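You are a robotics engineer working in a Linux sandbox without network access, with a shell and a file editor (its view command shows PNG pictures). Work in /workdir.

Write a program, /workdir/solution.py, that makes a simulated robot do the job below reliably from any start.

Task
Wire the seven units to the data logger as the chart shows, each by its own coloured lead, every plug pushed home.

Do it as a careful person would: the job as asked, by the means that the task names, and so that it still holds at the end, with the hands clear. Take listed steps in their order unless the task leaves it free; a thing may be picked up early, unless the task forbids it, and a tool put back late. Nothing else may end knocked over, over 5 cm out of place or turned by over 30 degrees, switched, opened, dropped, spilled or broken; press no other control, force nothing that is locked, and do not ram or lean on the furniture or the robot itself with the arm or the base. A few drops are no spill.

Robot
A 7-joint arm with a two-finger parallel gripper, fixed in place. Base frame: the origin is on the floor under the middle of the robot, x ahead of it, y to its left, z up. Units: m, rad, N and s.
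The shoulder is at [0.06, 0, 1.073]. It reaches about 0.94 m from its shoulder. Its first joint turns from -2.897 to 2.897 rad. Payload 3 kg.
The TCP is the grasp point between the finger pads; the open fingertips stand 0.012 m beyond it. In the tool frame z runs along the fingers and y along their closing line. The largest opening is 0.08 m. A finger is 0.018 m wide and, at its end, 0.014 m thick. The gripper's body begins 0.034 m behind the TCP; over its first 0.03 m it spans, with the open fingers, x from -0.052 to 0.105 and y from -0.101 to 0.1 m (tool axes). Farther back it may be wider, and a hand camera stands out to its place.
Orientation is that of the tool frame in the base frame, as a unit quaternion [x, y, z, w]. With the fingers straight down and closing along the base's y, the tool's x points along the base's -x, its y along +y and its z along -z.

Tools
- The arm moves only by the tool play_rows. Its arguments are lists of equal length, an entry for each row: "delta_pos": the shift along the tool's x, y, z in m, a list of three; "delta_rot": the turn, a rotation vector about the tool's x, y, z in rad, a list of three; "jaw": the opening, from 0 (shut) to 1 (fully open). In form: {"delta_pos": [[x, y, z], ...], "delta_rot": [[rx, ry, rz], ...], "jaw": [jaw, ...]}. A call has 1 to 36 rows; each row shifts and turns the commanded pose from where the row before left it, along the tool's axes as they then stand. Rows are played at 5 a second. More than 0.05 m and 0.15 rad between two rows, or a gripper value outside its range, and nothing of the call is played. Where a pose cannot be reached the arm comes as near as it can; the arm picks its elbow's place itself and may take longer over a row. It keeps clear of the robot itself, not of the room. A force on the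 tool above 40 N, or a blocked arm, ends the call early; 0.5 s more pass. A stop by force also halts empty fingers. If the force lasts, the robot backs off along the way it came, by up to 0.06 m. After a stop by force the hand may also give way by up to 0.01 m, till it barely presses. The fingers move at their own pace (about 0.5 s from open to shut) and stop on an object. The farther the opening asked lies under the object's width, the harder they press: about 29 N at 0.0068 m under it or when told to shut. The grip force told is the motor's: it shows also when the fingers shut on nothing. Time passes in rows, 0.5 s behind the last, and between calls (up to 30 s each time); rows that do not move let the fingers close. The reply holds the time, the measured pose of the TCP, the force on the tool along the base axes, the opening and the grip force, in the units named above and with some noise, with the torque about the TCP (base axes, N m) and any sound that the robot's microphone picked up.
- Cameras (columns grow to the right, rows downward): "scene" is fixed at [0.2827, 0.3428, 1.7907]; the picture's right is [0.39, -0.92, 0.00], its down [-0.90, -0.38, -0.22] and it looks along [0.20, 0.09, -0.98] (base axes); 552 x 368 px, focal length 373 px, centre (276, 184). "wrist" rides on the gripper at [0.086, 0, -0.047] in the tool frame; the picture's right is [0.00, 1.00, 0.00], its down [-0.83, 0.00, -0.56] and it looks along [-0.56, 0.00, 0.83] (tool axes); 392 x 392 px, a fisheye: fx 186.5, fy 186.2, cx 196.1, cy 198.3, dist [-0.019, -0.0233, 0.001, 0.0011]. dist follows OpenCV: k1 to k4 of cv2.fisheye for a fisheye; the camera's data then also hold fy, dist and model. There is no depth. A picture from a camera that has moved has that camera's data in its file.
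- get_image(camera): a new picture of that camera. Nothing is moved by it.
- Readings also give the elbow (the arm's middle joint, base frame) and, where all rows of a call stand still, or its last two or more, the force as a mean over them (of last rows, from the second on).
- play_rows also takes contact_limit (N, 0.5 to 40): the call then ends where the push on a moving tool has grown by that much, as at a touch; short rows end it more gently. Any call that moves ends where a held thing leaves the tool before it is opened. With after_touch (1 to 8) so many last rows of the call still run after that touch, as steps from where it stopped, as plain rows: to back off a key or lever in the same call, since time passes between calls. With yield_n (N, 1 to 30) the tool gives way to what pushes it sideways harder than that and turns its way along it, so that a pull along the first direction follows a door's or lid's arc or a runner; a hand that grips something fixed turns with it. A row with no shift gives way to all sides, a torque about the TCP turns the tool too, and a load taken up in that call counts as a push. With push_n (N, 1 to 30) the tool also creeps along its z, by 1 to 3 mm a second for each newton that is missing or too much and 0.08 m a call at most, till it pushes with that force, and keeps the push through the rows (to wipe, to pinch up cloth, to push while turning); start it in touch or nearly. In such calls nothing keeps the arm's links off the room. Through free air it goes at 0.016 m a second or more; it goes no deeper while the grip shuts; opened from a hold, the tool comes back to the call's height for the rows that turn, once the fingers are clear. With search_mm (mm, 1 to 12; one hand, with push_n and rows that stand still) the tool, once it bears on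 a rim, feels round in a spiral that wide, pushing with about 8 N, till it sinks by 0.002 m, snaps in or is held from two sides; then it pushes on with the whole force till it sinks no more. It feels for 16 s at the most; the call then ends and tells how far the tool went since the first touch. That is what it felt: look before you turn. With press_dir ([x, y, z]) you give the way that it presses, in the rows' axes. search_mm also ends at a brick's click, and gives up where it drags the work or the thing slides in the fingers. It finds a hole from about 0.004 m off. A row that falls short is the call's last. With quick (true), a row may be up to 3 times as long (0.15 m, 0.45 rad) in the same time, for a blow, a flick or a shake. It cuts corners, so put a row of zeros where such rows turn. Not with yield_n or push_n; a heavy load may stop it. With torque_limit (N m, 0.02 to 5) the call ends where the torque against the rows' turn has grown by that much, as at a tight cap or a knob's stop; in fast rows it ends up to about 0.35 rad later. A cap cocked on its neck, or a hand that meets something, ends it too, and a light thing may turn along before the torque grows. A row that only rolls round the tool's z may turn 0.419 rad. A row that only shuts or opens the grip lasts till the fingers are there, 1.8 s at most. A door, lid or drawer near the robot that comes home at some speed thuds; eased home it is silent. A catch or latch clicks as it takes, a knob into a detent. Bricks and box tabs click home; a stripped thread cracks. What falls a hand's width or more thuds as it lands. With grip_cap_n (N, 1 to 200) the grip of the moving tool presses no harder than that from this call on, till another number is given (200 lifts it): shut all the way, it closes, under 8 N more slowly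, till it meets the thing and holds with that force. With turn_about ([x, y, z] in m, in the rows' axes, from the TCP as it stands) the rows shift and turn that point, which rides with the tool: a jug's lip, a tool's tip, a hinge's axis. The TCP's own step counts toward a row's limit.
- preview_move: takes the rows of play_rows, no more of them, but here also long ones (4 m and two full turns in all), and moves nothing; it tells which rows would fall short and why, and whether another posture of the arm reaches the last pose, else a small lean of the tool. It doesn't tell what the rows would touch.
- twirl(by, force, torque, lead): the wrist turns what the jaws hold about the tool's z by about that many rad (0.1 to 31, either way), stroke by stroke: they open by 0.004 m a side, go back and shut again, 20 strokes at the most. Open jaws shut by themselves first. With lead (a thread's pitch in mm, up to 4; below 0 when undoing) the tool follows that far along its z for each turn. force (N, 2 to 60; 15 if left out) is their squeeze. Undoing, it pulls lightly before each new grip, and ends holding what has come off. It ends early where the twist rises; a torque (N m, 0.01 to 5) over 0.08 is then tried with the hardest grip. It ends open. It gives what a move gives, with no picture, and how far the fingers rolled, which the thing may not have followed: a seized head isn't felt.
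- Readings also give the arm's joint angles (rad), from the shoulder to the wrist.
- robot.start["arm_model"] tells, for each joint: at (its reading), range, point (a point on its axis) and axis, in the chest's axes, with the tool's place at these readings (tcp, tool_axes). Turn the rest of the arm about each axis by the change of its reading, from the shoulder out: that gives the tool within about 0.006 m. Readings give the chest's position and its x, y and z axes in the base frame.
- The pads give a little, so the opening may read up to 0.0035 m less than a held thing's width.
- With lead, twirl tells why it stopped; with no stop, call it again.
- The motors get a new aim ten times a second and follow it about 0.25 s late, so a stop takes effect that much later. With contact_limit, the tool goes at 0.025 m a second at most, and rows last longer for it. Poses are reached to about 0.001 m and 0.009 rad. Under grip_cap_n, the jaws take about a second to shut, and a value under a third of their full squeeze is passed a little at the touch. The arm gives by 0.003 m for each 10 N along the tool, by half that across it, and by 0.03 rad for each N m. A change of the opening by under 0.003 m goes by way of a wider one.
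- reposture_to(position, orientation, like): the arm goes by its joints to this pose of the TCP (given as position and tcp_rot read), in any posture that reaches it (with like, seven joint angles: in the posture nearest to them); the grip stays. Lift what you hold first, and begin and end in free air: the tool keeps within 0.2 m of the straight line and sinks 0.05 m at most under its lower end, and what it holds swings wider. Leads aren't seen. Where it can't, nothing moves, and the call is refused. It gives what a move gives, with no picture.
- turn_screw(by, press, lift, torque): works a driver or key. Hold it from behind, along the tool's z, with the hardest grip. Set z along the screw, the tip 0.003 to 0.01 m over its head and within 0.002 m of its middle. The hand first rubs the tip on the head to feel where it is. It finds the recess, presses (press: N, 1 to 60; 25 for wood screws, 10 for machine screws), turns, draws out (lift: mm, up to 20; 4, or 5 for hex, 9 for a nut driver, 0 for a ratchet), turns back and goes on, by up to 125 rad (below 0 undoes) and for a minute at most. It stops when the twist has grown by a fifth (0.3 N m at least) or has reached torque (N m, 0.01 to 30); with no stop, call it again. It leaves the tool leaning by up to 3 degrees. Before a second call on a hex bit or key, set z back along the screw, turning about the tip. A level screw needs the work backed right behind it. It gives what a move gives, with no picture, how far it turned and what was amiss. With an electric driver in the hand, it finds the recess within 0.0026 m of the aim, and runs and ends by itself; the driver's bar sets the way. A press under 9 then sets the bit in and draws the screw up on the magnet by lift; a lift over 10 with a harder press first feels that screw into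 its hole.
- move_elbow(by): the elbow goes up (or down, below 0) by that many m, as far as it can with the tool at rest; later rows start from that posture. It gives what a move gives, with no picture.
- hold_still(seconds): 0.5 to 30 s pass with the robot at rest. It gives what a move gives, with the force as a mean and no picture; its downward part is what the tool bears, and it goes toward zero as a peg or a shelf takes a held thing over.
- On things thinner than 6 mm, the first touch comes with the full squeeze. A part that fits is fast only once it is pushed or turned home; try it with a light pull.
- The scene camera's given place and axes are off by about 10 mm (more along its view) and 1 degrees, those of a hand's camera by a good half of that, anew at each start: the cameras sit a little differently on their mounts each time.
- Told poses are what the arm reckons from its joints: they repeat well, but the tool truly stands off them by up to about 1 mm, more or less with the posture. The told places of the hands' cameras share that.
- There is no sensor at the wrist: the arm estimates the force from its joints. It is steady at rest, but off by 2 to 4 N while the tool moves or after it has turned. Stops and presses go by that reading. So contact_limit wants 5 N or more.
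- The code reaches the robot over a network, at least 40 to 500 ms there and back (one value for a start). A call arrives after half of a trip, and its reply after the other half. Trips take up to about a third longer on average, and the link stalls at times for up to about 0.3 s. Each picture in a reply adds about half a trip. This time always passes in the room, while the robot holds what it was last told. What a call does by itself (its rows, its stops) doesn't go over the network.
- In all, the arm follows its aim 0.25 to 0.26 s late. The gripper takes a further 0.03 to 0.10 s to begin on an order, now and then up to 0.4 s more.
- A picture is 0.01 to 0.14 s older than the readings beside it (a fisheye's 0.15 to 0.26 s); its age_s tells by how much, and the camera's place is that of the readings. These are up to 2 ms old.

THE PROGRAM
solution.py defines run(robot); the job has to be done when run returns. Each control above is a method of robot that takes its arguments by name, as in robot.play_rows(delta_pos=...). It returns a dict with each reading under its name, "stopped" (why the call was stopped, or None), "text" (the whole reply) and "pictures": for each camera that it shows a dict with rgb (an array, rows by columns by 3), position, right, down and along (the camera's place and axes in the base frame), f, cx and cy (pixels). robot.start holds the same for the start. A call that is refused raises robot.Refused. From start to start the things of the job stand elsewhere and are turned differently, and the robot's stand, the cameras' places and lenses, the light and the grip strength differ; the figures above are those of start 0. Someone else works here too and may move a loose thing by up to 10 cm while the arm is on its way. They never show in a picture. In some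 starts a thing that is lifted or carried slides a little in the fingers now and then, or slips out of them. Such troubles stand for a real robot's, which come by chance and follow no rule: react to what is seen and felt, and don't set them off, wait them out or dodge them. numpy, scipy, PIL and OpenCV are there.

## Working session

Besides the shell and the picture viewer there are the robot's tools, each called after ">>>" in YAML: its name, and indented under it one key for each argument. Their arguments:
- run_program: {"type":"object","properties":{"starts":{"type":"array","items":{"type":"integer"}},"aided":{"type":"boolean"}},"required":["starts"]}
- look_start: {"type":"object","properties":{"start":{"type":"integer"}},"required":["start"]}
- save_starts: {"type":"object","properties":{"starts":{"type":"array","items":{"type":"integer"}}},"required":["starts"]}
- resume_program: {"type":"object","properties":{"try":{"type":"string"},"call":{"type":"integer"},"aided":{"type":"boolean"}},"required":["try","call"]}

Start 0 reads:
time_s: 0.0
position: [0.4561, 0.0537, 1.0486]
tcp_rot: [0.001, 1.0, 0.0, 0.0]
wrist_force: [0.0, 0.0, 0.0]
moment: [0.0, 0.0, 0.0]
width: 0.08
finger_force: 0.0
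joint angles: [0.129, -0.426, 0.005, 2.571, 0.003, 0.997, 0.134]
elbow: [0.0051, -0.0068, 1.3949]
chest position: [-0.0002, -0.0001, 1.073]
chest axes: [[1.0, 0.0, 0.0], [0.0, 1.0, 0.0], [0.0, 0.0, 1.0]]
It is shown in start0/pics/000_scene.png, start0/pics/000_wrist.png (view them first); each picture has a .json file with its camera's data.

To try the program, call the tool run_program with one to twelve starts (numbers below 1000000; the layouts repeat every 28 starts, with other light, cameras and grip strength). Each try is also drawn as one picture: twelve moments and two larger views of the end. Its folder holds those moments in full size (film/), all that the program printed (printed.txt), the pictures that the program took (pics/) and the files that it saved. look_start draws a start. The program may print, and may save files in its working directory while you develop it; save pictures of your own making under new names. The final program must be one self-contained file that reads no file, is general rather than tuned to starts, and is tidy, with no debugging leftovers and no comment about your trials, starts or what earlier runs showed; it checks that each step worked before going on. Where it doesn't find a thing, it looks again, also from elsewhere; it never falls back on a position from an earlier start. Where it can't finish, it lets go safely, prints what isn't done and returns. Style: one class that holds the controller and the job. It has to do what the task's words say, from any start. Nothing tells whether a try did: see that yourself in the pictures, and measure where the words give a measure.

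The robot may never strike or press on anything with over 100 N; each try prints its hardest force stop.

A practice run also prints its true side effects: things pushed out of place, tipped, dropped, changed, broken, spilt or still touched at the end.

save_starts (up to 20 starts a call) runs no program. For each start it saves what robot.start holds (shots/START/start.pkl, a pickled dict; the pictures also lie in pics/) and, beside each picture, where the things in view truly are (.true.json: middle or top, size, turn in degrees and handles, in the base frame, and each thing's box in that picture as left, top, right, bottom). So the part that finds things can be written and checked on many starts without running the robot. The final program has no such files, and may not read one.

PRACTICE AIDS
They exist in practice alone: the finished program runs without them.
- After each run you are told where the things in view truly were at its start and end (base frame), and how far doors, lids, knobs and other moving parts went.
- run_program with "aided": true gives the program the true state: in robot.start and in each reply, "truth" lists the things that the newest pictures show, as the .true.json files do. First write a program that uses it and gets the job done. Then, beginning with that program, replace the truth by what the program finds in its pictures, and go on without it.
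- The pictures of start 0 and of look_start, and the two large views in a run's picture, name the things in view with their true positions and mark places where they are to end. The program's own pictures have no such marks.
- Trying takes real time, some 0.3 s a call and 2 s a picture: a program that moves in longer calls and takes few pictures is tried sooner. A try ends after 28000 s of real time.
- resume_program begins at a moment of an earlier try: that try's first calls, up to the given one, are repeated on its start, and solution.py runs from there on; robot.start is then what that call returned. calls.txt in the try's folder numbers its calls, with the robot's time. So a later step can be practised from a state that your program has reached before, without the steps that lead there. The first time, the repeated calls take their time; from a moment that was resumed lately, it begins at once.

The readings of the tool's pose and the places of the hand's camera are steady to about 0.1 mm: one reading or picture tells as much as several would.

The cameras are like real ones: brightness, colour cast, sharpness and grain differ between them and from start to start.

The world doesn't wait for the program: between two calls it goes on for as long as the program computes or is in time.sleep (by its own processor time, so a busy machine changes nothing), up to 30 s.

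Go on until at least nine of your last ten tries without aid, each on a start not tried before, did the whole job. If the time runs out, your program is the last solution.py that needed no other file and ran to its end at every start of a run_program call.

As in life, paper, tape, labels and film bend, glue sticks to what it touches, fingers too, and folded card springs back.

```bash
cd /workdir; ls -laR . | head -50; cat start0/pics/*.json; nproc; free -g; python3 -V
```

```text
.:
total 16
drwxr-xr-x  4 agent agent 4096 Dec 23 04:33 .
drwxr-xr-x 22 root  root  4096 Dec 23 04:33 ..
drwxr-xr-x  2 agent agent 4096 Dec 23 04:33 pics
drwxr-xr-x  3 agent agent 4096 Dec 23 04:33 start0

./pics:
total 8
drwxr-xr-x 2 agent agent 4096 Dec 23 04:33 .
drwxr-xr-x 4 agent agent 4096 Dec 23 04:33 ..

./start0:
total 12
drwxr-xr-x 3 agent agent 4096 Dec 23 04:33 .
drwxr-xr-x 4 agent agent 4096 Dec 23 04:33 ..
drwxr-xr-x 2 agent agent 4096 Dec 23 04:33 pics

./start0/pics:
total 532
drwxr-xr-x 2 agent agent   4096 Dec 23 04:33 .
drwxr-xr-x 3 agent agent   4096 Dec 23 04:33 ..
-rw-r--r-- 1 agent agent    198 Jan  1  1970 000_scene.json
-rw-r--r-- 1 agent agent 313318 Jan  1  1970 000_scene.png
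-rw-r--r-- 1 agent agent    269 Jan  1  1970 000_wrist.json
-rw-r--r-- 1 agent agent 212648 Jan  1  1970 000_wrist.png
{"position": [0.2827, 0.3428, 1.7907], "right": [0.3933, -0.9194, 0.0], "down": [-0.8966, -0.3835, -0.2215], "along": [0.2037, 0.0871, -0.9752], "f": 373.2, "cx": 276.0, "cy": 184.0, "age_s": 0.029}{"position": [0.3704, 0.0546, 1.097], "right": [0.0009, 1.0, 0.0013], "down": [0.8262, -0.0015, 0.5633], "along": [0.5633, 0.0005, -0.8262], "f": 186.5, "cx": 196.1, "cy": 198.3, "fy": 186.2, "dist": [-0.019, -0.0233, 0.001, 0.0011], "model": "fisheye", "age_s": 0.159}2
               total        used        free      shared  buff/cache   available
Mem:               3           0           3           0           0           3
Swap:              0           0           0
Python 3.13.15
```

View /workdir/start0/pics/000_scene.png

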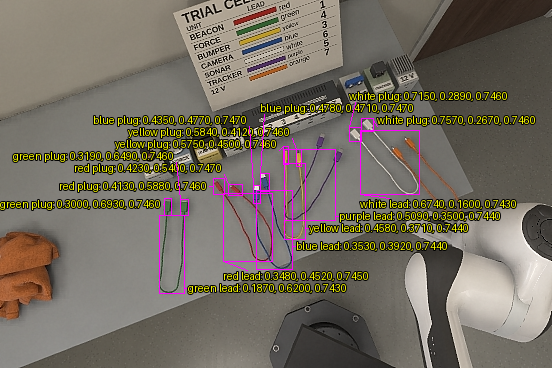

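View /workdir/start0/pics/000_wrist.png

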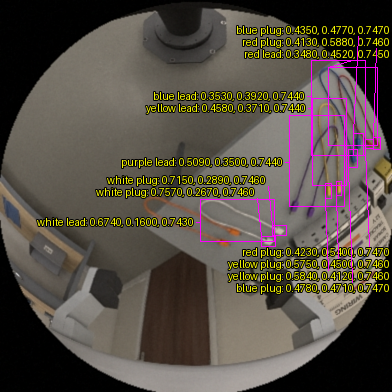

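>>> save_starts:
  starts: [0,1,2,3,4,5,6,7,8,9,10,11,12,13]

```text
shots/0: start.pkl, pics/000_scene.true.json, pics/000_wrist.true.json
shots/1: start.pkl, pics/000_scene.true.json, pics/000_wrist.true.json
shots/2: start.pkl, pics/000_scene.true.json, pics/000_wrist.true.json
shots/3: start.pkl, pics/000_scene.true.json, pics/000_wrist.true.json
shots/4: start.pkl, pics/000_scene.true.json, pics/000_wrist.true.json
shots/5: start.pkl, pics/000_scene.true.json, pics/000_wrist.true.json
shots/6: start.pkl, pics/000_scene.true.json, pics/000_wrist.true.json
shots/7: start.pkl, pics/000_scene.true.json, pics/000_wrist.true.json
shots/8: start.pkl, pics/000_scene.true.json, pics/000_wrist.true.json
shots/9: start.pkl, pics/000_scene.true.json, pics/000_wrist.true.json
shots/10: start.pkl, pics/000_scene.true.json, pics/000_wrist.true.json
shots/11: start.pkl, pics/000_scene.true.json, pics/000_wrist.true.json
shots/12: start.pkl, pics/000_scene.true.json, pics/000_wrist.true.json
shots/13: start.pkl, pics/000_scene.true.json, pics/000_wrist.true.json
```

```bash
cd /workdir; ls -R shots | head -30; cat shots/0/pics/*scene*.true.json; pip list 2>/dev/null; which gcc g++
```

```text
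shots:
0
1
10
11
12
13
2
3
4
5
6
7
8
9

shots/0:
pics
start.pkl

shots/0/pics:
000_scene.json
000_scene.png
000_scene.true.json
000_wrist.json
000_wrist.png
000_wrist.true.json

shots/1:
pics
{"time_s": 0.0, "things": [{"name": "red lead", "centre": [0.348, 0.452, 0.745], "corners": [[0.272, 0.395, 0.742], [0.299, 0.372, 0.742], [0.417, 0.517, 0.749], [0.401, 0.568, 0.746]], "top_z": 0.75, "box": [223, 193, 272, 261]}, {"name": "red plug", "centre": [0.413, 0.588, 0.746], "size": [0.012, 0.012, 0.052], "yaw": -30.0, "tilt": 90, "foot_top_z": [0.74, 0.752], "box": [213, 178, 224, 194]}, {"name": "red plug", "centre": [0.423, 0.54, 0.747], "size": [0.012, 0.012, 0.052], "yaw": -16.0, "tilt": 86, "foot_top_z": [0.739, 0.755], "box": [228, 184, 242, 195]}, {"name": "green lead", "centre": [0.187, 0.62, 0.743], "corners": [[0.107, 0.568, 0.742], [0.299, 0.64, 0.746], [0.281, 0.685, 0.746], [0.093, 0.605, 0.742]], "top_z": 0.746, "box": [159, 215, 184, 293]}, {"name": "green plug", "centre": [0.3, 0.693, 0.746], "size": [0.018, 0.012, 0.047], "yaw": -67.0, "tilt": 90, "foot_top_z": [0.74, 0.752], "box": [164, 198, 171, 215]}, {"name": "green plug", "centre": [0.319, 0.649, 0.746], "size": [0.018, 0.012, 0.047], "yaw": -67.0, "tilt": 90, "foot_top_z": [0.74, 0.752], "box": [180, 199, 188, 215]}, {"name": "yellow lead", "centre": [0.458, 0.371, 0.744], "corners": [[0.375, 0.321, 0.742], [0.563, 0.4, 0.747], [0.553, 0.439, 0.746], [0.365, 0.354, 0.742]], "top_z": 0.747, "box": [284, 163, 305, 239]}, {"name": "yellow plug", "centre": [0.575, 0.45, 0.746], "size": [0.012, 0.012, 0.052], "yaw": -62.0, "tilt": 90, "foot_top_z": [0.74, 0.752], "box": [283, 146, 288, 164]}, {"name": "yellow plug", "centre": [0.584, 0.412, 0.746], "size": [0.012, 0.012, 0.052], "yaw": -60.0, "tilt": 88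, "foot_top_z": [0.74, 0.753], "box": [296, 149, 301, 166]}, {"name": "blue lead", "centre": [0.353, 0.392, 0.744], "corners": [[0.275, 0.337, 0.745], [0.301, 0.313, 0.742], [0.46, 0.456, 0.747], [0.413, 0.468, 0.747]], "top_z": 0.747, "box": [256, 190, 292, 269]}, {"name": "blue plug", "centre": [0.435, 0.477, 0.747], "size": [0.016, 0.014, 0.051], "yaw": -66.0, "tilt": 90, "foot_top_z": [0.74, 0.754], "box": [253, 185, 260, 203]}, {"name": "blue plug", "centre": [0.478, 0.471, 0.747], "size": [0.016, 0.014, 0.051], "yaw": -49.0, "tilt": 90, "foot_top_z": [0.74, 0.754], "box": [260, 173, 269, 191]}, {"name": "white lead", "centre": [0.674, 0.16, 0.743], "corners": [[0.615, 0.084, 0.742], [0.642, 0.068, 0.742], [0.747, 0.248, 0.746], [0.705, 0.27, 0.746]], "top_z": 0.746, "box": [360, 130, 419, 194]}, {"name": "white plug", "centre": [0.757, 0.267, 0.746], "size": [0.018, 0.012, 0.047], "yaw": -28.0, "tilt": 90, "foot_top_z": [0.74, 0.752], "box": [361, 118, 373, 131]}, {"name": "white plug", "centre": [0.715, 0.289, 0.746], "size": [0.018, 0.012, 0.047], "yaw": -28.0, "tilt": 90, "foot_top_z": [0.74, 0.752], "box": [349, 127, 361, 141]}, {"name": "purple lead", "centre": [0.509, 0.35, 0.744], "corners": [[0.415, 0.351, 0.749], [0.609, 0.311, 0.747], [0.63, 0.371, 0.747], [0.416, 0.381, 0.746]], "top_z": 0.749, "box": [284, 149, 335, 220]}]}which: no gcc in (/usr/local/sbin:/usr/local/bin:/usr/sbin:/usr/bin:/sbin:/bin)
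which: no g++ in (/usr/local/sbin:/usr/local/bin:/usr/sbin:/usr/bin:/sbin:/bin)
```

View /workdir/v/a.png

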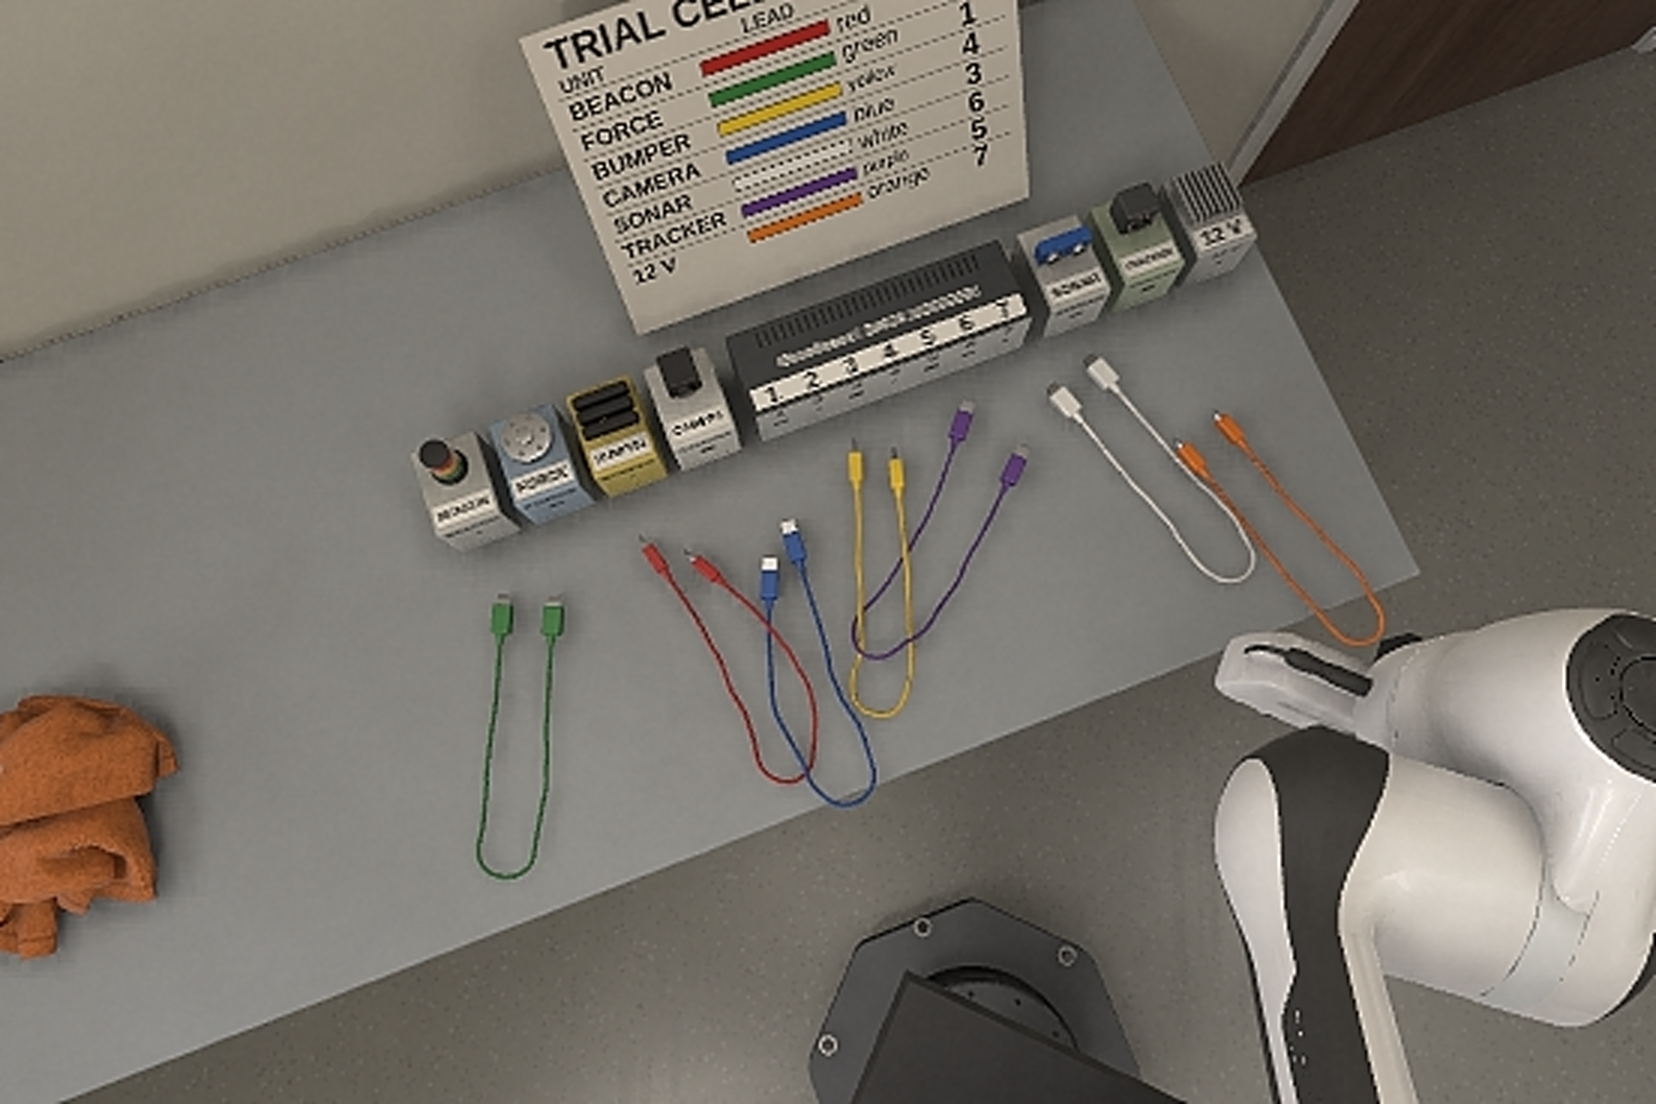

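View /workdir/v/b.png

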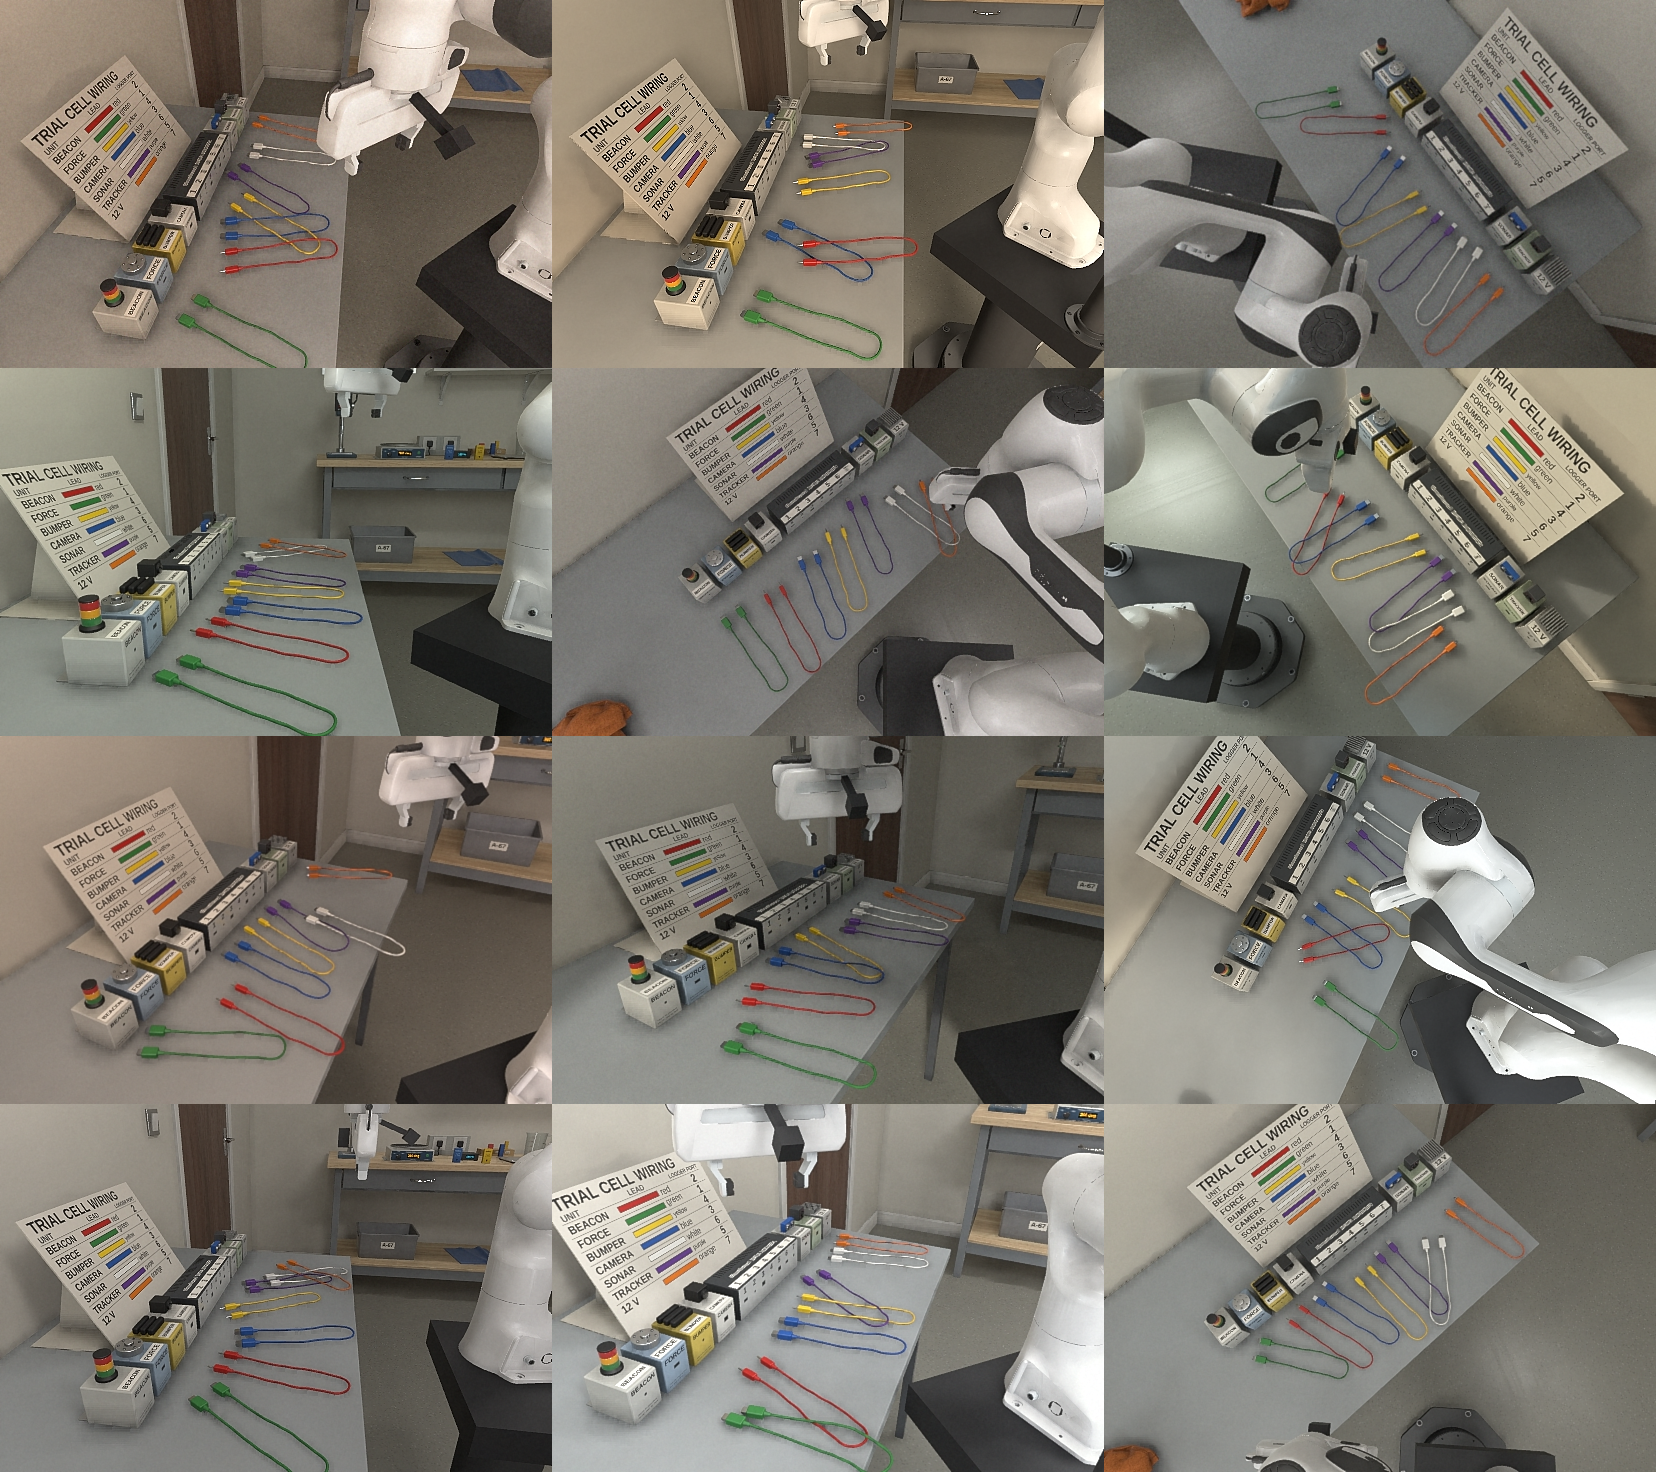

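>>> save_starts:
  starts: [14,15,16,17,18,19,20,21,22,23,24,25,26,27]

```text
shots/14: start.pkl, pics/000_scene.true.json, pics/000_wrist.true.json
shots/15: start.pkl, pics/000_scene.true.json, pics/000_wrist.true.json
shots/16: start.pkl, pics/000_scene.true.json, pics/000_wrist.true.json
shots/17: start.pkl, pics/000_scene.true.json, pics/000_wrist.true.json
shots/18: start.pkl, pics/000_scene.true.json, pics/000_wrist.true.json
shots/19: start.pkl, pics/000_scene.true.json, pics/000_wrist.true.json
shots/20: start.pkl, pics/000_scene.true.json, pics/000_wrist.true.json
shots/21: start.pkl, pics/000_scene.true.json, pics/000_wrist.true.json
shots/22: start.pkl, pics/000_scene.true.json, pics/000_wrist.true.json
shots/23: start.pkl, pics/000_scene.true.json, pics/000_wrist.true.json
shots/24: start.pkl, pics/000_scene.true.json, pics/000_wrist.true.json
shots/25: start.pkl, pics/000_scene.true.json, pics/000_wrist.true.json
shots/26: start.pkl, pics/000_scene.true.json, pics/000_wrist.true.json
shots/27: start.pkl, pics/000_scene.true.json, pics/000_wrist.true.json
```

```bash
cd /workdir; python3 -c "
import cv2,numpy as np
ims=[cv2.imread(f'shots/{i}/pics/000_scene.png') for i in range(13,28)]
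cv2.imwrite('v/b.png',np.vstack([np.hstack(ims[i*3:i*3+3]) for i in range(5)]))
import pickle,json
for i in range(28):
    d=pickle.load(open(f'shots/{i}/start.pkl','rb'))
    s=d['pictures']['scene'];w=d['pictures']['wrist']
    t=json.load(open(f'shots/{i}/pics/000_scene.true.json'))['things']
    print(i,d['position'],d['tcp_rot'],d['chest position'],s['position'],s['f'],s['rgb'].shape,w['f'],w['cx'],w['cy'],w['rgb'].shape,len(t), d['arm_model']['point'][0])
    print('    ',set(x['name'] for x in t if 'lead' not in x['name'] and 'plug' not in x['name']), [x['foot_top_z'][0] for x in t if 'plug' in x['name']][:3])
"
```

```text
0 [0.4561, 0.0537, 1.0486] [0.001, 1.0, 0.0, 0.0] [-0.0002, -0.0001, 1.073] [0.2827 0.3428 1.7907] 373.2 (368, 552, 3) 186.5 196.1 198.3 (392, 392, 3) 16 [0.06, 0.0, 0.0]
     set() [0.74, 0.739, 0.74]
1 [0.1812, 0.4117, 1.1138] [0.0, 1.0, 0.0, 0.0] [-0.0001, -0.0, 1.073] [-0.0912  0.7744  1.4133] 386.3 (368, 552, 3) 186.5 196.1 198.3 (392, 392, 3) 16 [0.06, 0.0, 0.0]
     set() [0.74, 0.74, 0.74]
2 [0.4211, 0.2798, 1.094] [0.0, 1.0, 0.0, 0.0] [0.0, 0.0001, 1.0729] [-0.206   0.7816  1.3701] 390.0 (368, 552, 3) 186.5 196.1 198.3 (392, 392, 3) 16 [0.06, 0.0, 0.0]
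     set() [0.74, 0.74, 0.74]
3 [0.4677, -0.1292, 1.028] [0.0, 1.0, 0.0, 0.0] [-0.0, -0.0, 1.073] [ 0.5118 -0.0495  1.7762] 378.9 (368, 552, 3) 186.5 196.1 198.3 (392, 392, 3) 16 [0.06, 0.0, 0.0]
     set() [0.74, 0.74, 0.74]
4 [0.4091, 0.0823, 1.1056] [0.0, 1.0, 0.0, 0.0] [-0.0002, 0.0, 1.073] [-0.2166  0.813   1.0677] 435.2 (368, 552, 3) 186.5 196.1 198.3 (392, 392, 3) 16 [0.06, 0.0, 0.0]
     set() [0.74, 0.74, 0.74]
5 [0.3961, 0.1067, 1.1128] [0.0, 1.0, -0.001, 0.0] [0.0, -0.0001, 1.0729] [0.0949 0.3931 1.7289] 350.7 (368, 552, 3) 186.5 196.1 198.3 (392, 392, 3) 16 [0.06, 0.0, 0.0]
     set() [0.74, 0.74, 0.74]
6 [0.395, 0.3968, 1.0368] [0.0, 1.0, 0.0, 0.0] [-0.0001, 0.0002, 1.0731] [0.5397 0.0175 1.7113] 386.4 (368, 552, 3) 186.5 196.1 198.3 (392, 392, 3) 16 [0.06, 0.0, 0.0]
     set() [0.74, 0.74, 0.74]
7 [0.4264, 0.0473, 1.0728] [0.0, 1.0, 0.0, -0.001] [0.0001, 0.0001, 1.0729] [-0.1683  0.5507  1.35  ] 415.8 (368, 552, 3) 186.5 196.1 198.3 (392, 392, 3) 16 [0.06, 0.0, 0.0]
     set() [0.74, 0.74, 0.74]
8 [0.3342, 0.3804, 1.0546] [0.0, 1.0, 0.0, 0.0] [-0.0001, 0.0, 1.0731] [-0.312   0.5393  1.2541] 417.7 (368, 552, 3) 186.5 196.1 198.3 (392, 392, 3) 16 [0.06, 0.0, 0.0]
     set() [0.74, 0.74, 0.74]
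9 [0.3554, 0.1547, 1.0963] [-0.001, 1.0, 0.0, 0.0] [-0.0, -0.0001, 1.0728] [0.1961 0.3134 1.7545] 370.7 (368, 552, 3) 186.5 196.1 198.3 (392, 392, 3) 16 [0.06, 0.0, 0.0]
     set() [0.74, 0.739, 0.74]
10 [0.3505, -0.1532, 1.0735] [0.0, 1.0, 0.0, 0.0] [0.0, -0.0, 1.0732] [0.3979 0.7239 1.1909] 398.5 (368, 552, 3) 186.5 196.1 198.3 (392, 392, 3) 16 [0.06, 0.0, 0.0]
     set() [0.74, 0.74, 0.74]
11 [0.2094, 0.4436, 1.109] [0.0, 1.0, 0.0, 0.0] [0.0001, -0.0, 1.0732] [-0.3156  0.5956  1.2717] 459.9 (368, 552, 3) 186.5 196.1 198.3 (392, 392, 3) 16 [0.06, 0.0, 0.0]
     set() [0.74, 0.74, 0.74]
12 [0.1873, 0.4138, 1.0273] [-0.001, 1.0, 0.0, 0.0] [0.0001, 0.0002, 1.0731] [0.2933 0.3128 1.7593] 374.9 (368, 552, 3) 186.5 196.1 198.3 (392, 392, 3) 16 [0.06, 0.0, 0.0]
     set() [0.74, 0.74, 0.74]
13 [0.5023, -0.02, 1.0385] [0.0, 1.0, 0.0, 0.0] [0.0002, 0.0002, 1.0731] [ 0.6017 -0.0423  1.76  ] 326.2 (368, 552, 3) 186.5 196.1 198.3 (392, 392, 3) 16 [0.06, 0.0, 0.0]
     set() [0.74, 0.74, 0.74]
14 [0.1176, 0.4242, 1.081] [0.0, 1.0, 0.0, 0.0] [0.0001, 0.0, 1.0731] [-0.2409  0.8129  1.3493] 388.3 (368, 552, 3) 186.5 196.1 198.3 (392, 392, 3) 16 [0.06, 0.0, 0.0]
     set() [0.74, 0.74, 0.74]
15 [0.4349, -0.0736, 1.0458] [0.0, 1.0, 0.0, -0.001] [-0.0, 0.0001, 1.0731] [0.3866 0.1917 1.7775] 392.7 (368, 552, 3) 186.5 196.1 198.3 (392, 392, 3) 16 [0.06, 0.0, 0.0]
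     set() [0.74, 0.74, 0.74]
16 [0.3034, 0.4258, 1.0457] [0.0, 1.0, 0.0, 0.0] [-0.0001, -0.0, 1.0729] [0.4743 0.0128 1.7305] 362.2 (368, 552, 3) 186.5 196.1 198.3 (392, 392, 3) 16 [0.06, 0.0, 0.0]
     set() [0.74, 0.74, 0.74]
17 [0.377, -0.0079, 1.1174] [0.0, 1.0, 0.0, 0.0] [0.0001, 0.0, 1.0731] [0.413  0.2844 1.789 ] 378.5 (368, 552, 3) 186.5 196.1 198.3 (392, 392, 3) 16 [0.06, 0.0, 0.0]
     set() [0.74, 0.74, 0.74]
18 [0.2975, -0.2781, 1.0964] [0.0, 1.0, -0.001, 0.0] [0.0001, -0.0001, 1.073] [0.3245 0.1548 1.7394] 376.4 (368, 552, 3) 186.5 196.1 198.3 (392, 392, 3) 16 [0.06, 0.0, 0.0]
     set() [0.74, 0.74, 0.74]
19 [0.3211, 0.4588, 1.0994] [0.0, 1.0, 0.0, 0.0] [-0.0001, -0.0001, 1.0729] [ 0.5625 -0.1743  2.0845] 505.5 (368, 552, 3) 186.5 196.1 198.3 (392, 392, 3) 16 [0.06, 0.0, 0.0]
     set() [0.74, 0.74, 0.74]
20 [0.5434, -0.0304, 1.0504] [-0.001, 1.0, 0.0, 0.0] [0.0, 0.0002, 1.0731] [-0.2571  0.3857  1.386 ] 455.7 (368, 552, 3) 186.5 196.1 198.3 (392, 392, 3) 16 [0.06, 0.0, 0.0]
     set() [0.74, 0.74, 0.74]
21 [0.3759, 0.0834, 1.0849] [0.0, 1.0, 0.0, 0.0] [0.0001, -0.0001, 1.0728] [-0.1908  0.7455  1.2632] 391.6 (368, 552, 3) 186.5 196.1 198.3 (392, 392, 3) 16 [0.06, 0.0, 0.0]
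     set() [0.74, 0.74, 0.74]
22 [0.3671, 0.3171, 1.0867] [0.0, 1.0, 0.0, 0.0] [0.0001, -0.0, 1.0731] [ 0.5468 -0.0049  1.7573] 392.7 (368, 552, 3) 186.5 196.1 198.3 (392, 392, 3) 16 [0.06, 0.0, 0.0]
     set() [0.74, 0.74, 0.74]
23 [0.4342, 0.2162, 1.0085] [0.001, 1.0, 0.0, 0.0] [0.0, 0.0001, 1.073] [0.161  0.4622 1.7639] 383.9 (368, 552, 3) 186.5 196.1 198.3 (392, 392, 3) 16 [0.06, 0.0, 0.0]
     set() [0.74, 0.74, 0.74]
24 [0.4752, 0.0966, 1.018] [0.0, 1.0, 0.0, 0.0] [0.0001, -0.0002, 1.0731] [-0.1718  0.5012  1.6177] 384.9 (368, 552, 3) 186.5 196.1 198.3 (392, 392, 3) 16 [0.06, 0.0, 0.0]
     set() [0.74, 0.74, 0.74]
25 [0.387, 0.137, 1.0713] [0.0, 1.0, 0.0, 0.0] [0.0002, -0.0, 1.0729] [ 0.6297 -0.212   1.7514] 337.7 (368, 552, 3) 186.5 196.1 198.3 (392, 392, 3) 16 [0.06, 0.0, 0.0]
     set() [0.74, 0.74, 0.74]
26 [0.2264, 0.453, 1.0421] [0.001, 1.0, 0.0, 0.0] [-0.0001, -0.0001, 1.0729] [ 0.3332 -0.0116  2.0985] 505.5 (368, 552, 3) 186.5 196.1 198.3 (392, 392, 3) 16 [0.06, 0.0, 0.0]
     set() [0.74, 0.74, 0.74]
27 [0.3569, 0.3174, 1.0799] [0.001, 1.0, 0.0, -0.001] [0.0, -0.0001, 1.073] [-0.1132  0.6471  1.3614] 401.6 (368, 552, 3) 186.5 196.1 198.3 (392, 392, 3) 16 [0.06, 0.0, 0.0]
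     set() [0.74, 0.74, 0.74]
```

View /workdir/v/b.png

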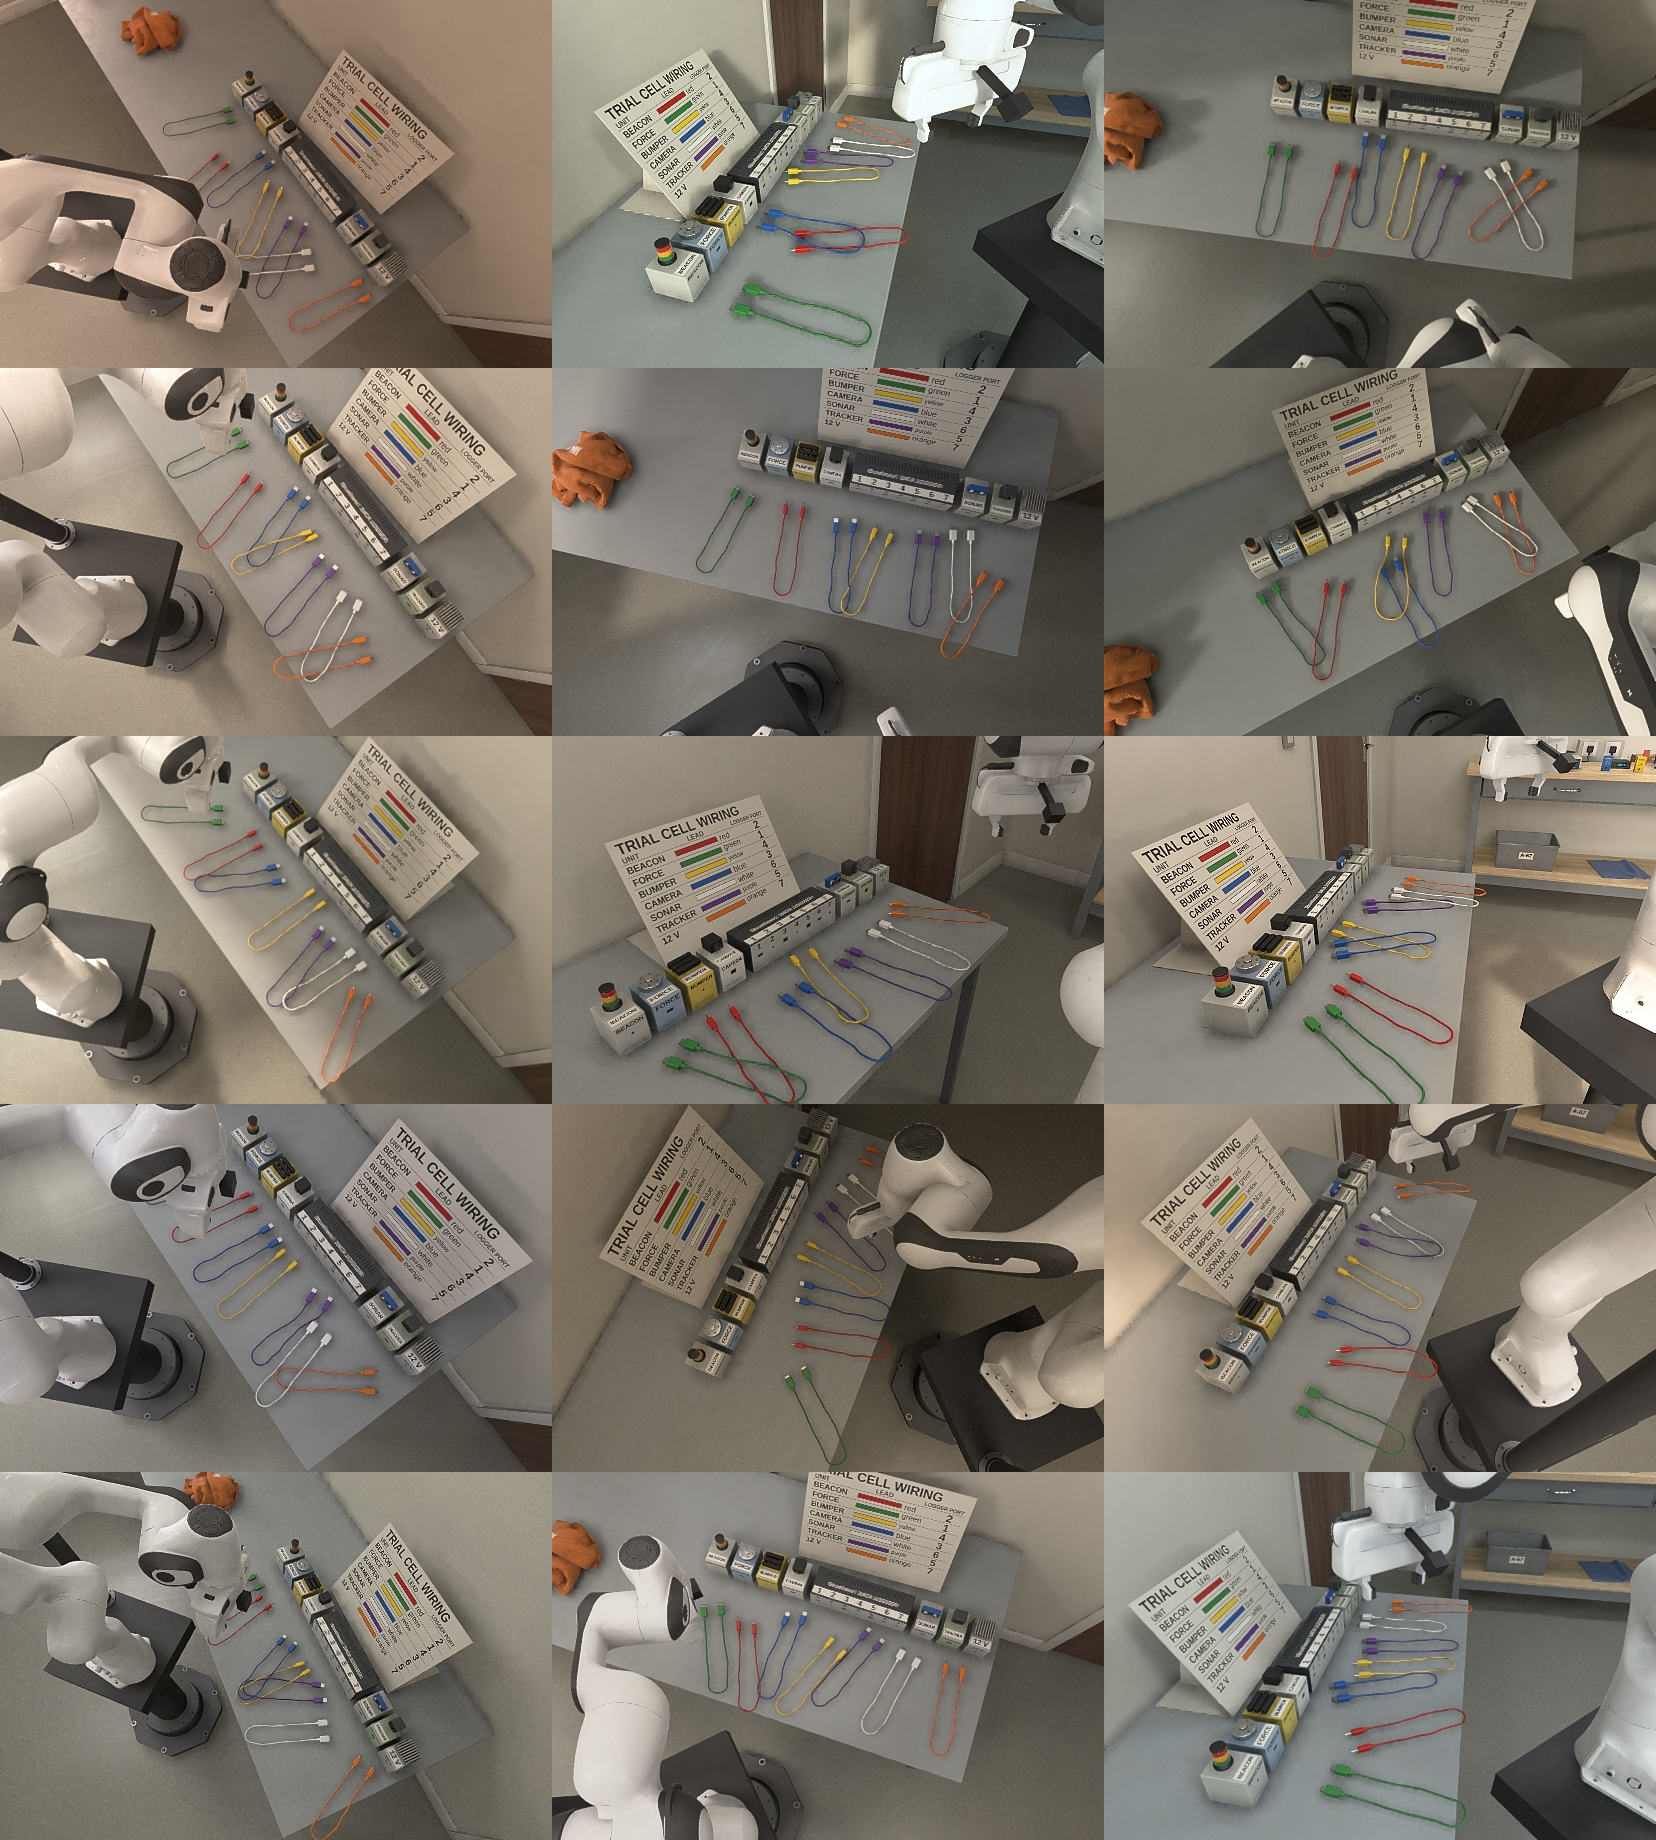

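```bash
cd /workdir; cat > geo.py <<'E'
import numpy as np, cv2, pickle, json
def ray(c,u,v):
    x=(np.asarray(u,float)-c['cx'])/c['f']; y=(np.asarray(v,float)-c['cy'])/c.get('fy',c['f'])
    if c.get('model')=='fisheye':
        rd=np.hypot(x,y); th=rd.copy(); k=c['dist']
        for _ in range(10):
            t2=th*th; th=th-(th*(1+t2*(k[0]+t2*(k[1]+t2*(k[2]+t2*k[3]))))-rd)/(1+t2*(3*k[0]+t2*(5*k[1]+t2*(7*k[2]+9*t2*k[3]))))
        s=np.sin(th)/np.maximum(rd,1e-9); d=np.stack([x*s,y*s,np.cos(th)],-1)
    else: d=np.stack([x,y,np.ones_like(x)],-1)
    return d@np.array([c['right'],c['down'],c['along']])
def hit(c,u,v,z):
    d=ray(c,u,v); p=np.array(c['position']); return p+d*((z-p[2])/d[...,2])[...,None]
def proj(c,P):
    q=(np.asarray(P,float)-np.array(c['position']))@np.array([c['right'],c['down'],c['along']]).T
    if c.get('model')=='fisheye':
        r=np.hypot(q[...,0],q[...,1]); th=np.arctan2(r,q[...,2]); k=c['dist'];t2=th*th
        s=th*(1+t2*(k[0]+t2*(k[1]+t2*(k[2]+t2*k[3]))))/np.maximum(r,1e-9)
    else: s=1/q[...,2]
    return np.stack([c['cx']+c['f']*q[...,0]*s,c['cy']+c.get('fy',c['f'])*q[...,1]*s],-1)
E
python3 -c "
from geo import *
c=pickle.load(open('shots/0/start.pkl','rb'))['pictures']['scene']
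for u,v in [(762,440),(1028,345),(460,550),(1205,283)]: print(hit(c,u/3,v/3,0.74))
import json
for i in range(28):
    t=json.load(open(f'shots/{i}/pics/000_wrist.true.json'))['things']+json.load(open(f'shots/{i}/pics/000_scene.true.json'))['things']
    print(i,sorted(set((x['name'],tuple(x['size'])) for x in t if 'size' in x and x['name'].split()[0] not in('red','green','yellow','blue','white'))))
"
```

```text
[0.58059518 0.54087189 0.74      ]
[0.7772387  0.33579019 0.74      ]
[0.3646477  0.76314449 0.74      ]
[0.91125909 0.19425654 0.74      ]
0 []
1 []
2 []
3 []
4 []
5 []
6 []
7 []
8 []
9 []
10 []
11 []
12 []
13 []
14 []
15 []
16 []
17 []
18 []
19 []
20 []
21 []
22 []
23 []
24 []
25 []
26 []
27 []
```

```bash
cd /workdir; cat > lib0.py <<'E'
import numpy as np, pickle, json
from scipy.spatial.transform import Rotation as Rot
class M:
    def __init__(s,robot):
        s.r=robot; s.last=robot.start; s.sync(); s.n=0
    def sync(s):
        s.p=np.array(s.last['position']); s.R=Rot.from_quat(s.last['tcp_rot']).as_matrix()
    def go(s,p,R=None,jaw=1.0,step=0.04,astep=0.12,**kw):
        R=s.R if R is None else R
        p=np.array(p,float)
        rv=Rot.from_matrix(s.R.T@R).as_rotvec()
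        n=int(max(1,np.ceil(np.linalg.norm(p-s.p)/step),np.ceil(np.linalg.norm(rv)/astep)))
        dp=[];Rc=s.R
        for i in range(n):
            dp.append((Rc.T@(p-s.p)/n).tolist()); Rc=Rc@Rot.from_rotvec(rv/n).as_matrix()
        for k in range(0,n,36):
            m=len(dp[k:k+36])
            s.last=s.r.play_rows(delta_pos=dp[k:k+36],delta_rot=[(rv/n).tolist()]*m,jaw=[jaw]*m,**kw)
        s.p,s.R=p,R
        e=np.array(s.last['position'])-p
        ea=(Rot.from_quat(s.last['tcp_rot'])*Rot.from_matrix(R).inv()).as_rotvec()
        print('go',p.round(4),'err',(e*1000).round(1),ea.round(4),s.last['stopped'],list(s.last.get('pictures',{})),s.last['time_s'],s.last['wrist_force'])
        return s.last
    def pic(s,cam='wrist'):
        r=s.r.get_image(camera=cam)
        pickle.dump((r,s.last),open(f'pic{s.n:03d}.pkl','wb')); s.n+=1
        return r
def toolR(n,tilt):
    # tool x away from the devices (-n); tilt>0 leans the fingers toward n
    n=np.array([n[0],n[1],0.]);n/=np.linalg.norm(n);up=np.array([0,0,1.])
    z=-up*np.cos(tilt)+n*np.sin(tilt); x=-n*np.cos(tilt)-up*np.sin(tilt)
    return np.column_stack([x,np.cross(z,x),z])
E
cat lib0.py > solution.py; cat >> solution.py <<'E'
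def run(robot):
    m=M(robot)
    O=np.array([0.679,0.438,0.74]);a=np.array([0.692,-0.722,0]);n=np.array([0.722,0.692,0]);up=np.array([0,0,1.])
    m.go(O-0.2*n+0.25*up,toolR(n,0))
    print(m.last['text'])
    r=m.pic(); print(r.keys()); print(r['text']); print(r.get('truth'))
    m.pic('scene')
    for s in [-0.42,-0.34,-0.26,-0.19,-0.1,-0.02,0.06,0.12,0.19,0.26,0.33]:
        m.go(O-0.04*n+s*a+(0.2 if s==-0.42 else 0.06)*up,toolR(n,0.3))
        if s==-0.42: m.go(O-0.04*n+s*a+0.06*up,toolR(n,0.3))
        r=m.pic(); print([ (t['name']) for t in r.get('truth',[])] if isinstance(r.get('truth'),list) else r.get('truth'))
    m.go(O-0.2*n+0.25*up,toolR(n,0))
E
```

```text
(no output)
```

>>> run_program:
  starts: [0]
  aided: true

```text
start 0: the program ran to its end; ended at 29 s after 27 calls; force stops 0; side effects: none; picture: runs/003_start0/film.png
truly, at the start (base frame, m): red lead middle [0.348, 0.452, 0.745]; red plug middle [0.413, 0.588, 0.746], turned -30.0 degrees; red plug middle [0.423, 0.54, 0.747], turned -16.0 degrees; green lead middle [0.187, 0.62, 0.743]; green plug middle [0.3, 0.693, 0.746], turned -67.0 degrees; green plug middle [0.319, 0.649, 0.746], turned -67.0 degrees; yellow lead middle [0.458, 0.371, 0.744]; yellow plug middle [0.575, 0.45, 0.746], turned -62.0 degrees; yellow plug middle [0.584, 0.412, 0.746], turned -60.0 degrees; blue lead middle [0.353, 0.392, 0.744]; blue plug middle [0.435, 0.477, 0.747], turned -66.0 degrees; blue plug middle [0.478, 0.471, 0.747], turned -49.0 degrees; white lead middle [0.674, 0.16, 0.743]; white plug middle [0.757, 0.267, 0.746], turned -28.0 degrees; white plug middle [0.715, 0.289, 0.746], turned -28.0 degrees; purple lead middle [0.509, 0.35, 0.744]
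truly, at the end (base frame, m): red lead middle [0.348, 0.452, 0.745]; red plug middle [0.413, 0.588, 0.746], turned -30.0 degrees; red plug middle [0.423, 0.54, 0.747], turned -16.0 degrees; green lead middle [0.187, 0.62, 0.743]; green plug middle [0.3, 0.693, 0.746], turned -67.0 degrees; green plug middle [0.319, 0.649, 0.746], turned -67.0 degrees; yellow lead middle [0.458, 0.371, 0.744]; yellow plug middle [0.575, 0.45, 0.746], turned -62.0 degrees; yellow plug middle [0.584, 0.412, 0.746], turned -60.0 degrees; blue lead middle [0.353, 0.392, 0.744]; blue plug middle [0.435, 0.477, 0.747], turned -66.0 degrees; blue plug middle [0.478, 0.471, 0.747], turned -49.0 degrees; white lead middle [0.674, 0.16, 0.743]; white plug middle [0.757, 0.267, 0.746], turned -28.0 degrees; white plug middle [0.715, 0.289, 0.746], turned -28.0 degrees; purple lead middle [0.509, 0.35, 0.744]
 'yellow plug', 'yellow plug', 'blue lead', 'blue plug', 'blue plug', 'white lead', 'purple lead', 'purple plug', 'orange lead']
go [0.5809 0.4825 0.8   ] err [-0.8  0.6  0.3] [-0.0003  0.0036 -0.0032] None [] 15.8 [-1.1, -0.5, -0.2]
['red lead', 'red plug', 'red plug', 'green lead', 'green plug', 'green plug', 'yellow lead', 'yellow plug', 'yellow plug', 'blue lead', 'blue plug', 'blue plug', 'white lead', 'purple lead', 'purple plug', 'orange lead']
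go [0.6363 0.4248 0.8   ] err [-0.1  0.3  0. ] [-0.0003  0.0036 -0.0032] None [] 17.5 [-1.9, 1.2, -0.3]
['red lead', 'red plug', 'red plug', 'green lead', 'green plug', 'green plug', 'yellow lead', 'yellow plug', 'yellow plug', 'blue lead', 'blue plug', 'blue plug', 'white lead', 'white plug', 'white plug', 'purple lead']
go [0.6916 0.367  0.8   ] err [-0.1  0.4  0.5] [-0.0003  0.0036 -0.0032] None [] 19.2 [-2.6, 1.3, -0.4]
['red lead', 'red plug', 'red plug', 'green lead', 'green plug', 'green plug', 'yellow lead', 'yellow plug', 'yellow plug', 'blue lead', 'blue plug', 'blue plug', 'white lead', 'white plug', 'white plug', 'purple lead']
go [0.7332 0.3237 0.8   ] err [-0.2  0.5  0.2] [-0.0021  0.0029 -0.0035] None [] 21.3 [-2.0, 0.2, -1.5]
['red lead', 'red plug', 'red plug', 'green lead', 'green plug', 'green plug', 'yellow lead', 'yellow plug', 'yellow plug', 'blue lead', 'blue plug', 'blue plug', 'white lead', 'white plug', 'white plug', 'purple lead']
go [0.7816 0.2731 0.8   ] err [0.1 0.6 0.3] [ 0.0013  0.0042 -0.0011] None [] 22.6 [-2.7, 3.0, 0.6]
['red lead', 'red plug', 'red plug', 'green lead', 'green plug', 'green plug', 'yellow lead', 'yellow plug', 'yellow plug', 'blue lead', 'blue plug', 'blue plug', 'white lead', 'white plug', 'white plug', 'purple lead']
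go [0.83   0.2226 0.8   ] err [-0.1  0.4  0.3] [ 0.0005  0.0061 -0.001 ] None [] 23.9 [-2.9, 1.0, -2.0]
['red lead', 'red plug', 'red plug', 'green lead', 'green plug', 'green plug', 'yellow lead', 'yellow plug', 'yellow plug', 'blue lead', 'blue plug', 'blue plug', 'white lead', 'white plug', 'white plug', 'purple lead']
go [0.8785 0.1721 0.8   ] err [ 1.1 -0.2  1.3] [ 0.0013  0.0042 -0.0011] None [] 25.3 [-0.5, 0.0, -1.0]
['red lead', 'red plug', 'red plug', 'green lead', 'green plug', 'green plug', 'yellow lead', 'yellow plug', 'yellow plug', 'blue lead', 'blue plug', 'blue plug', 'white lead', 'white plug', 'white plug', 'purple lead']
go [0.5346 0.2996 0.99  ] err [-0.  -0.4 -0.1] [ 0.0007 -0.0019 -0.0017] None [] 28.6 [-0.4, 2.3, -2.6]
```

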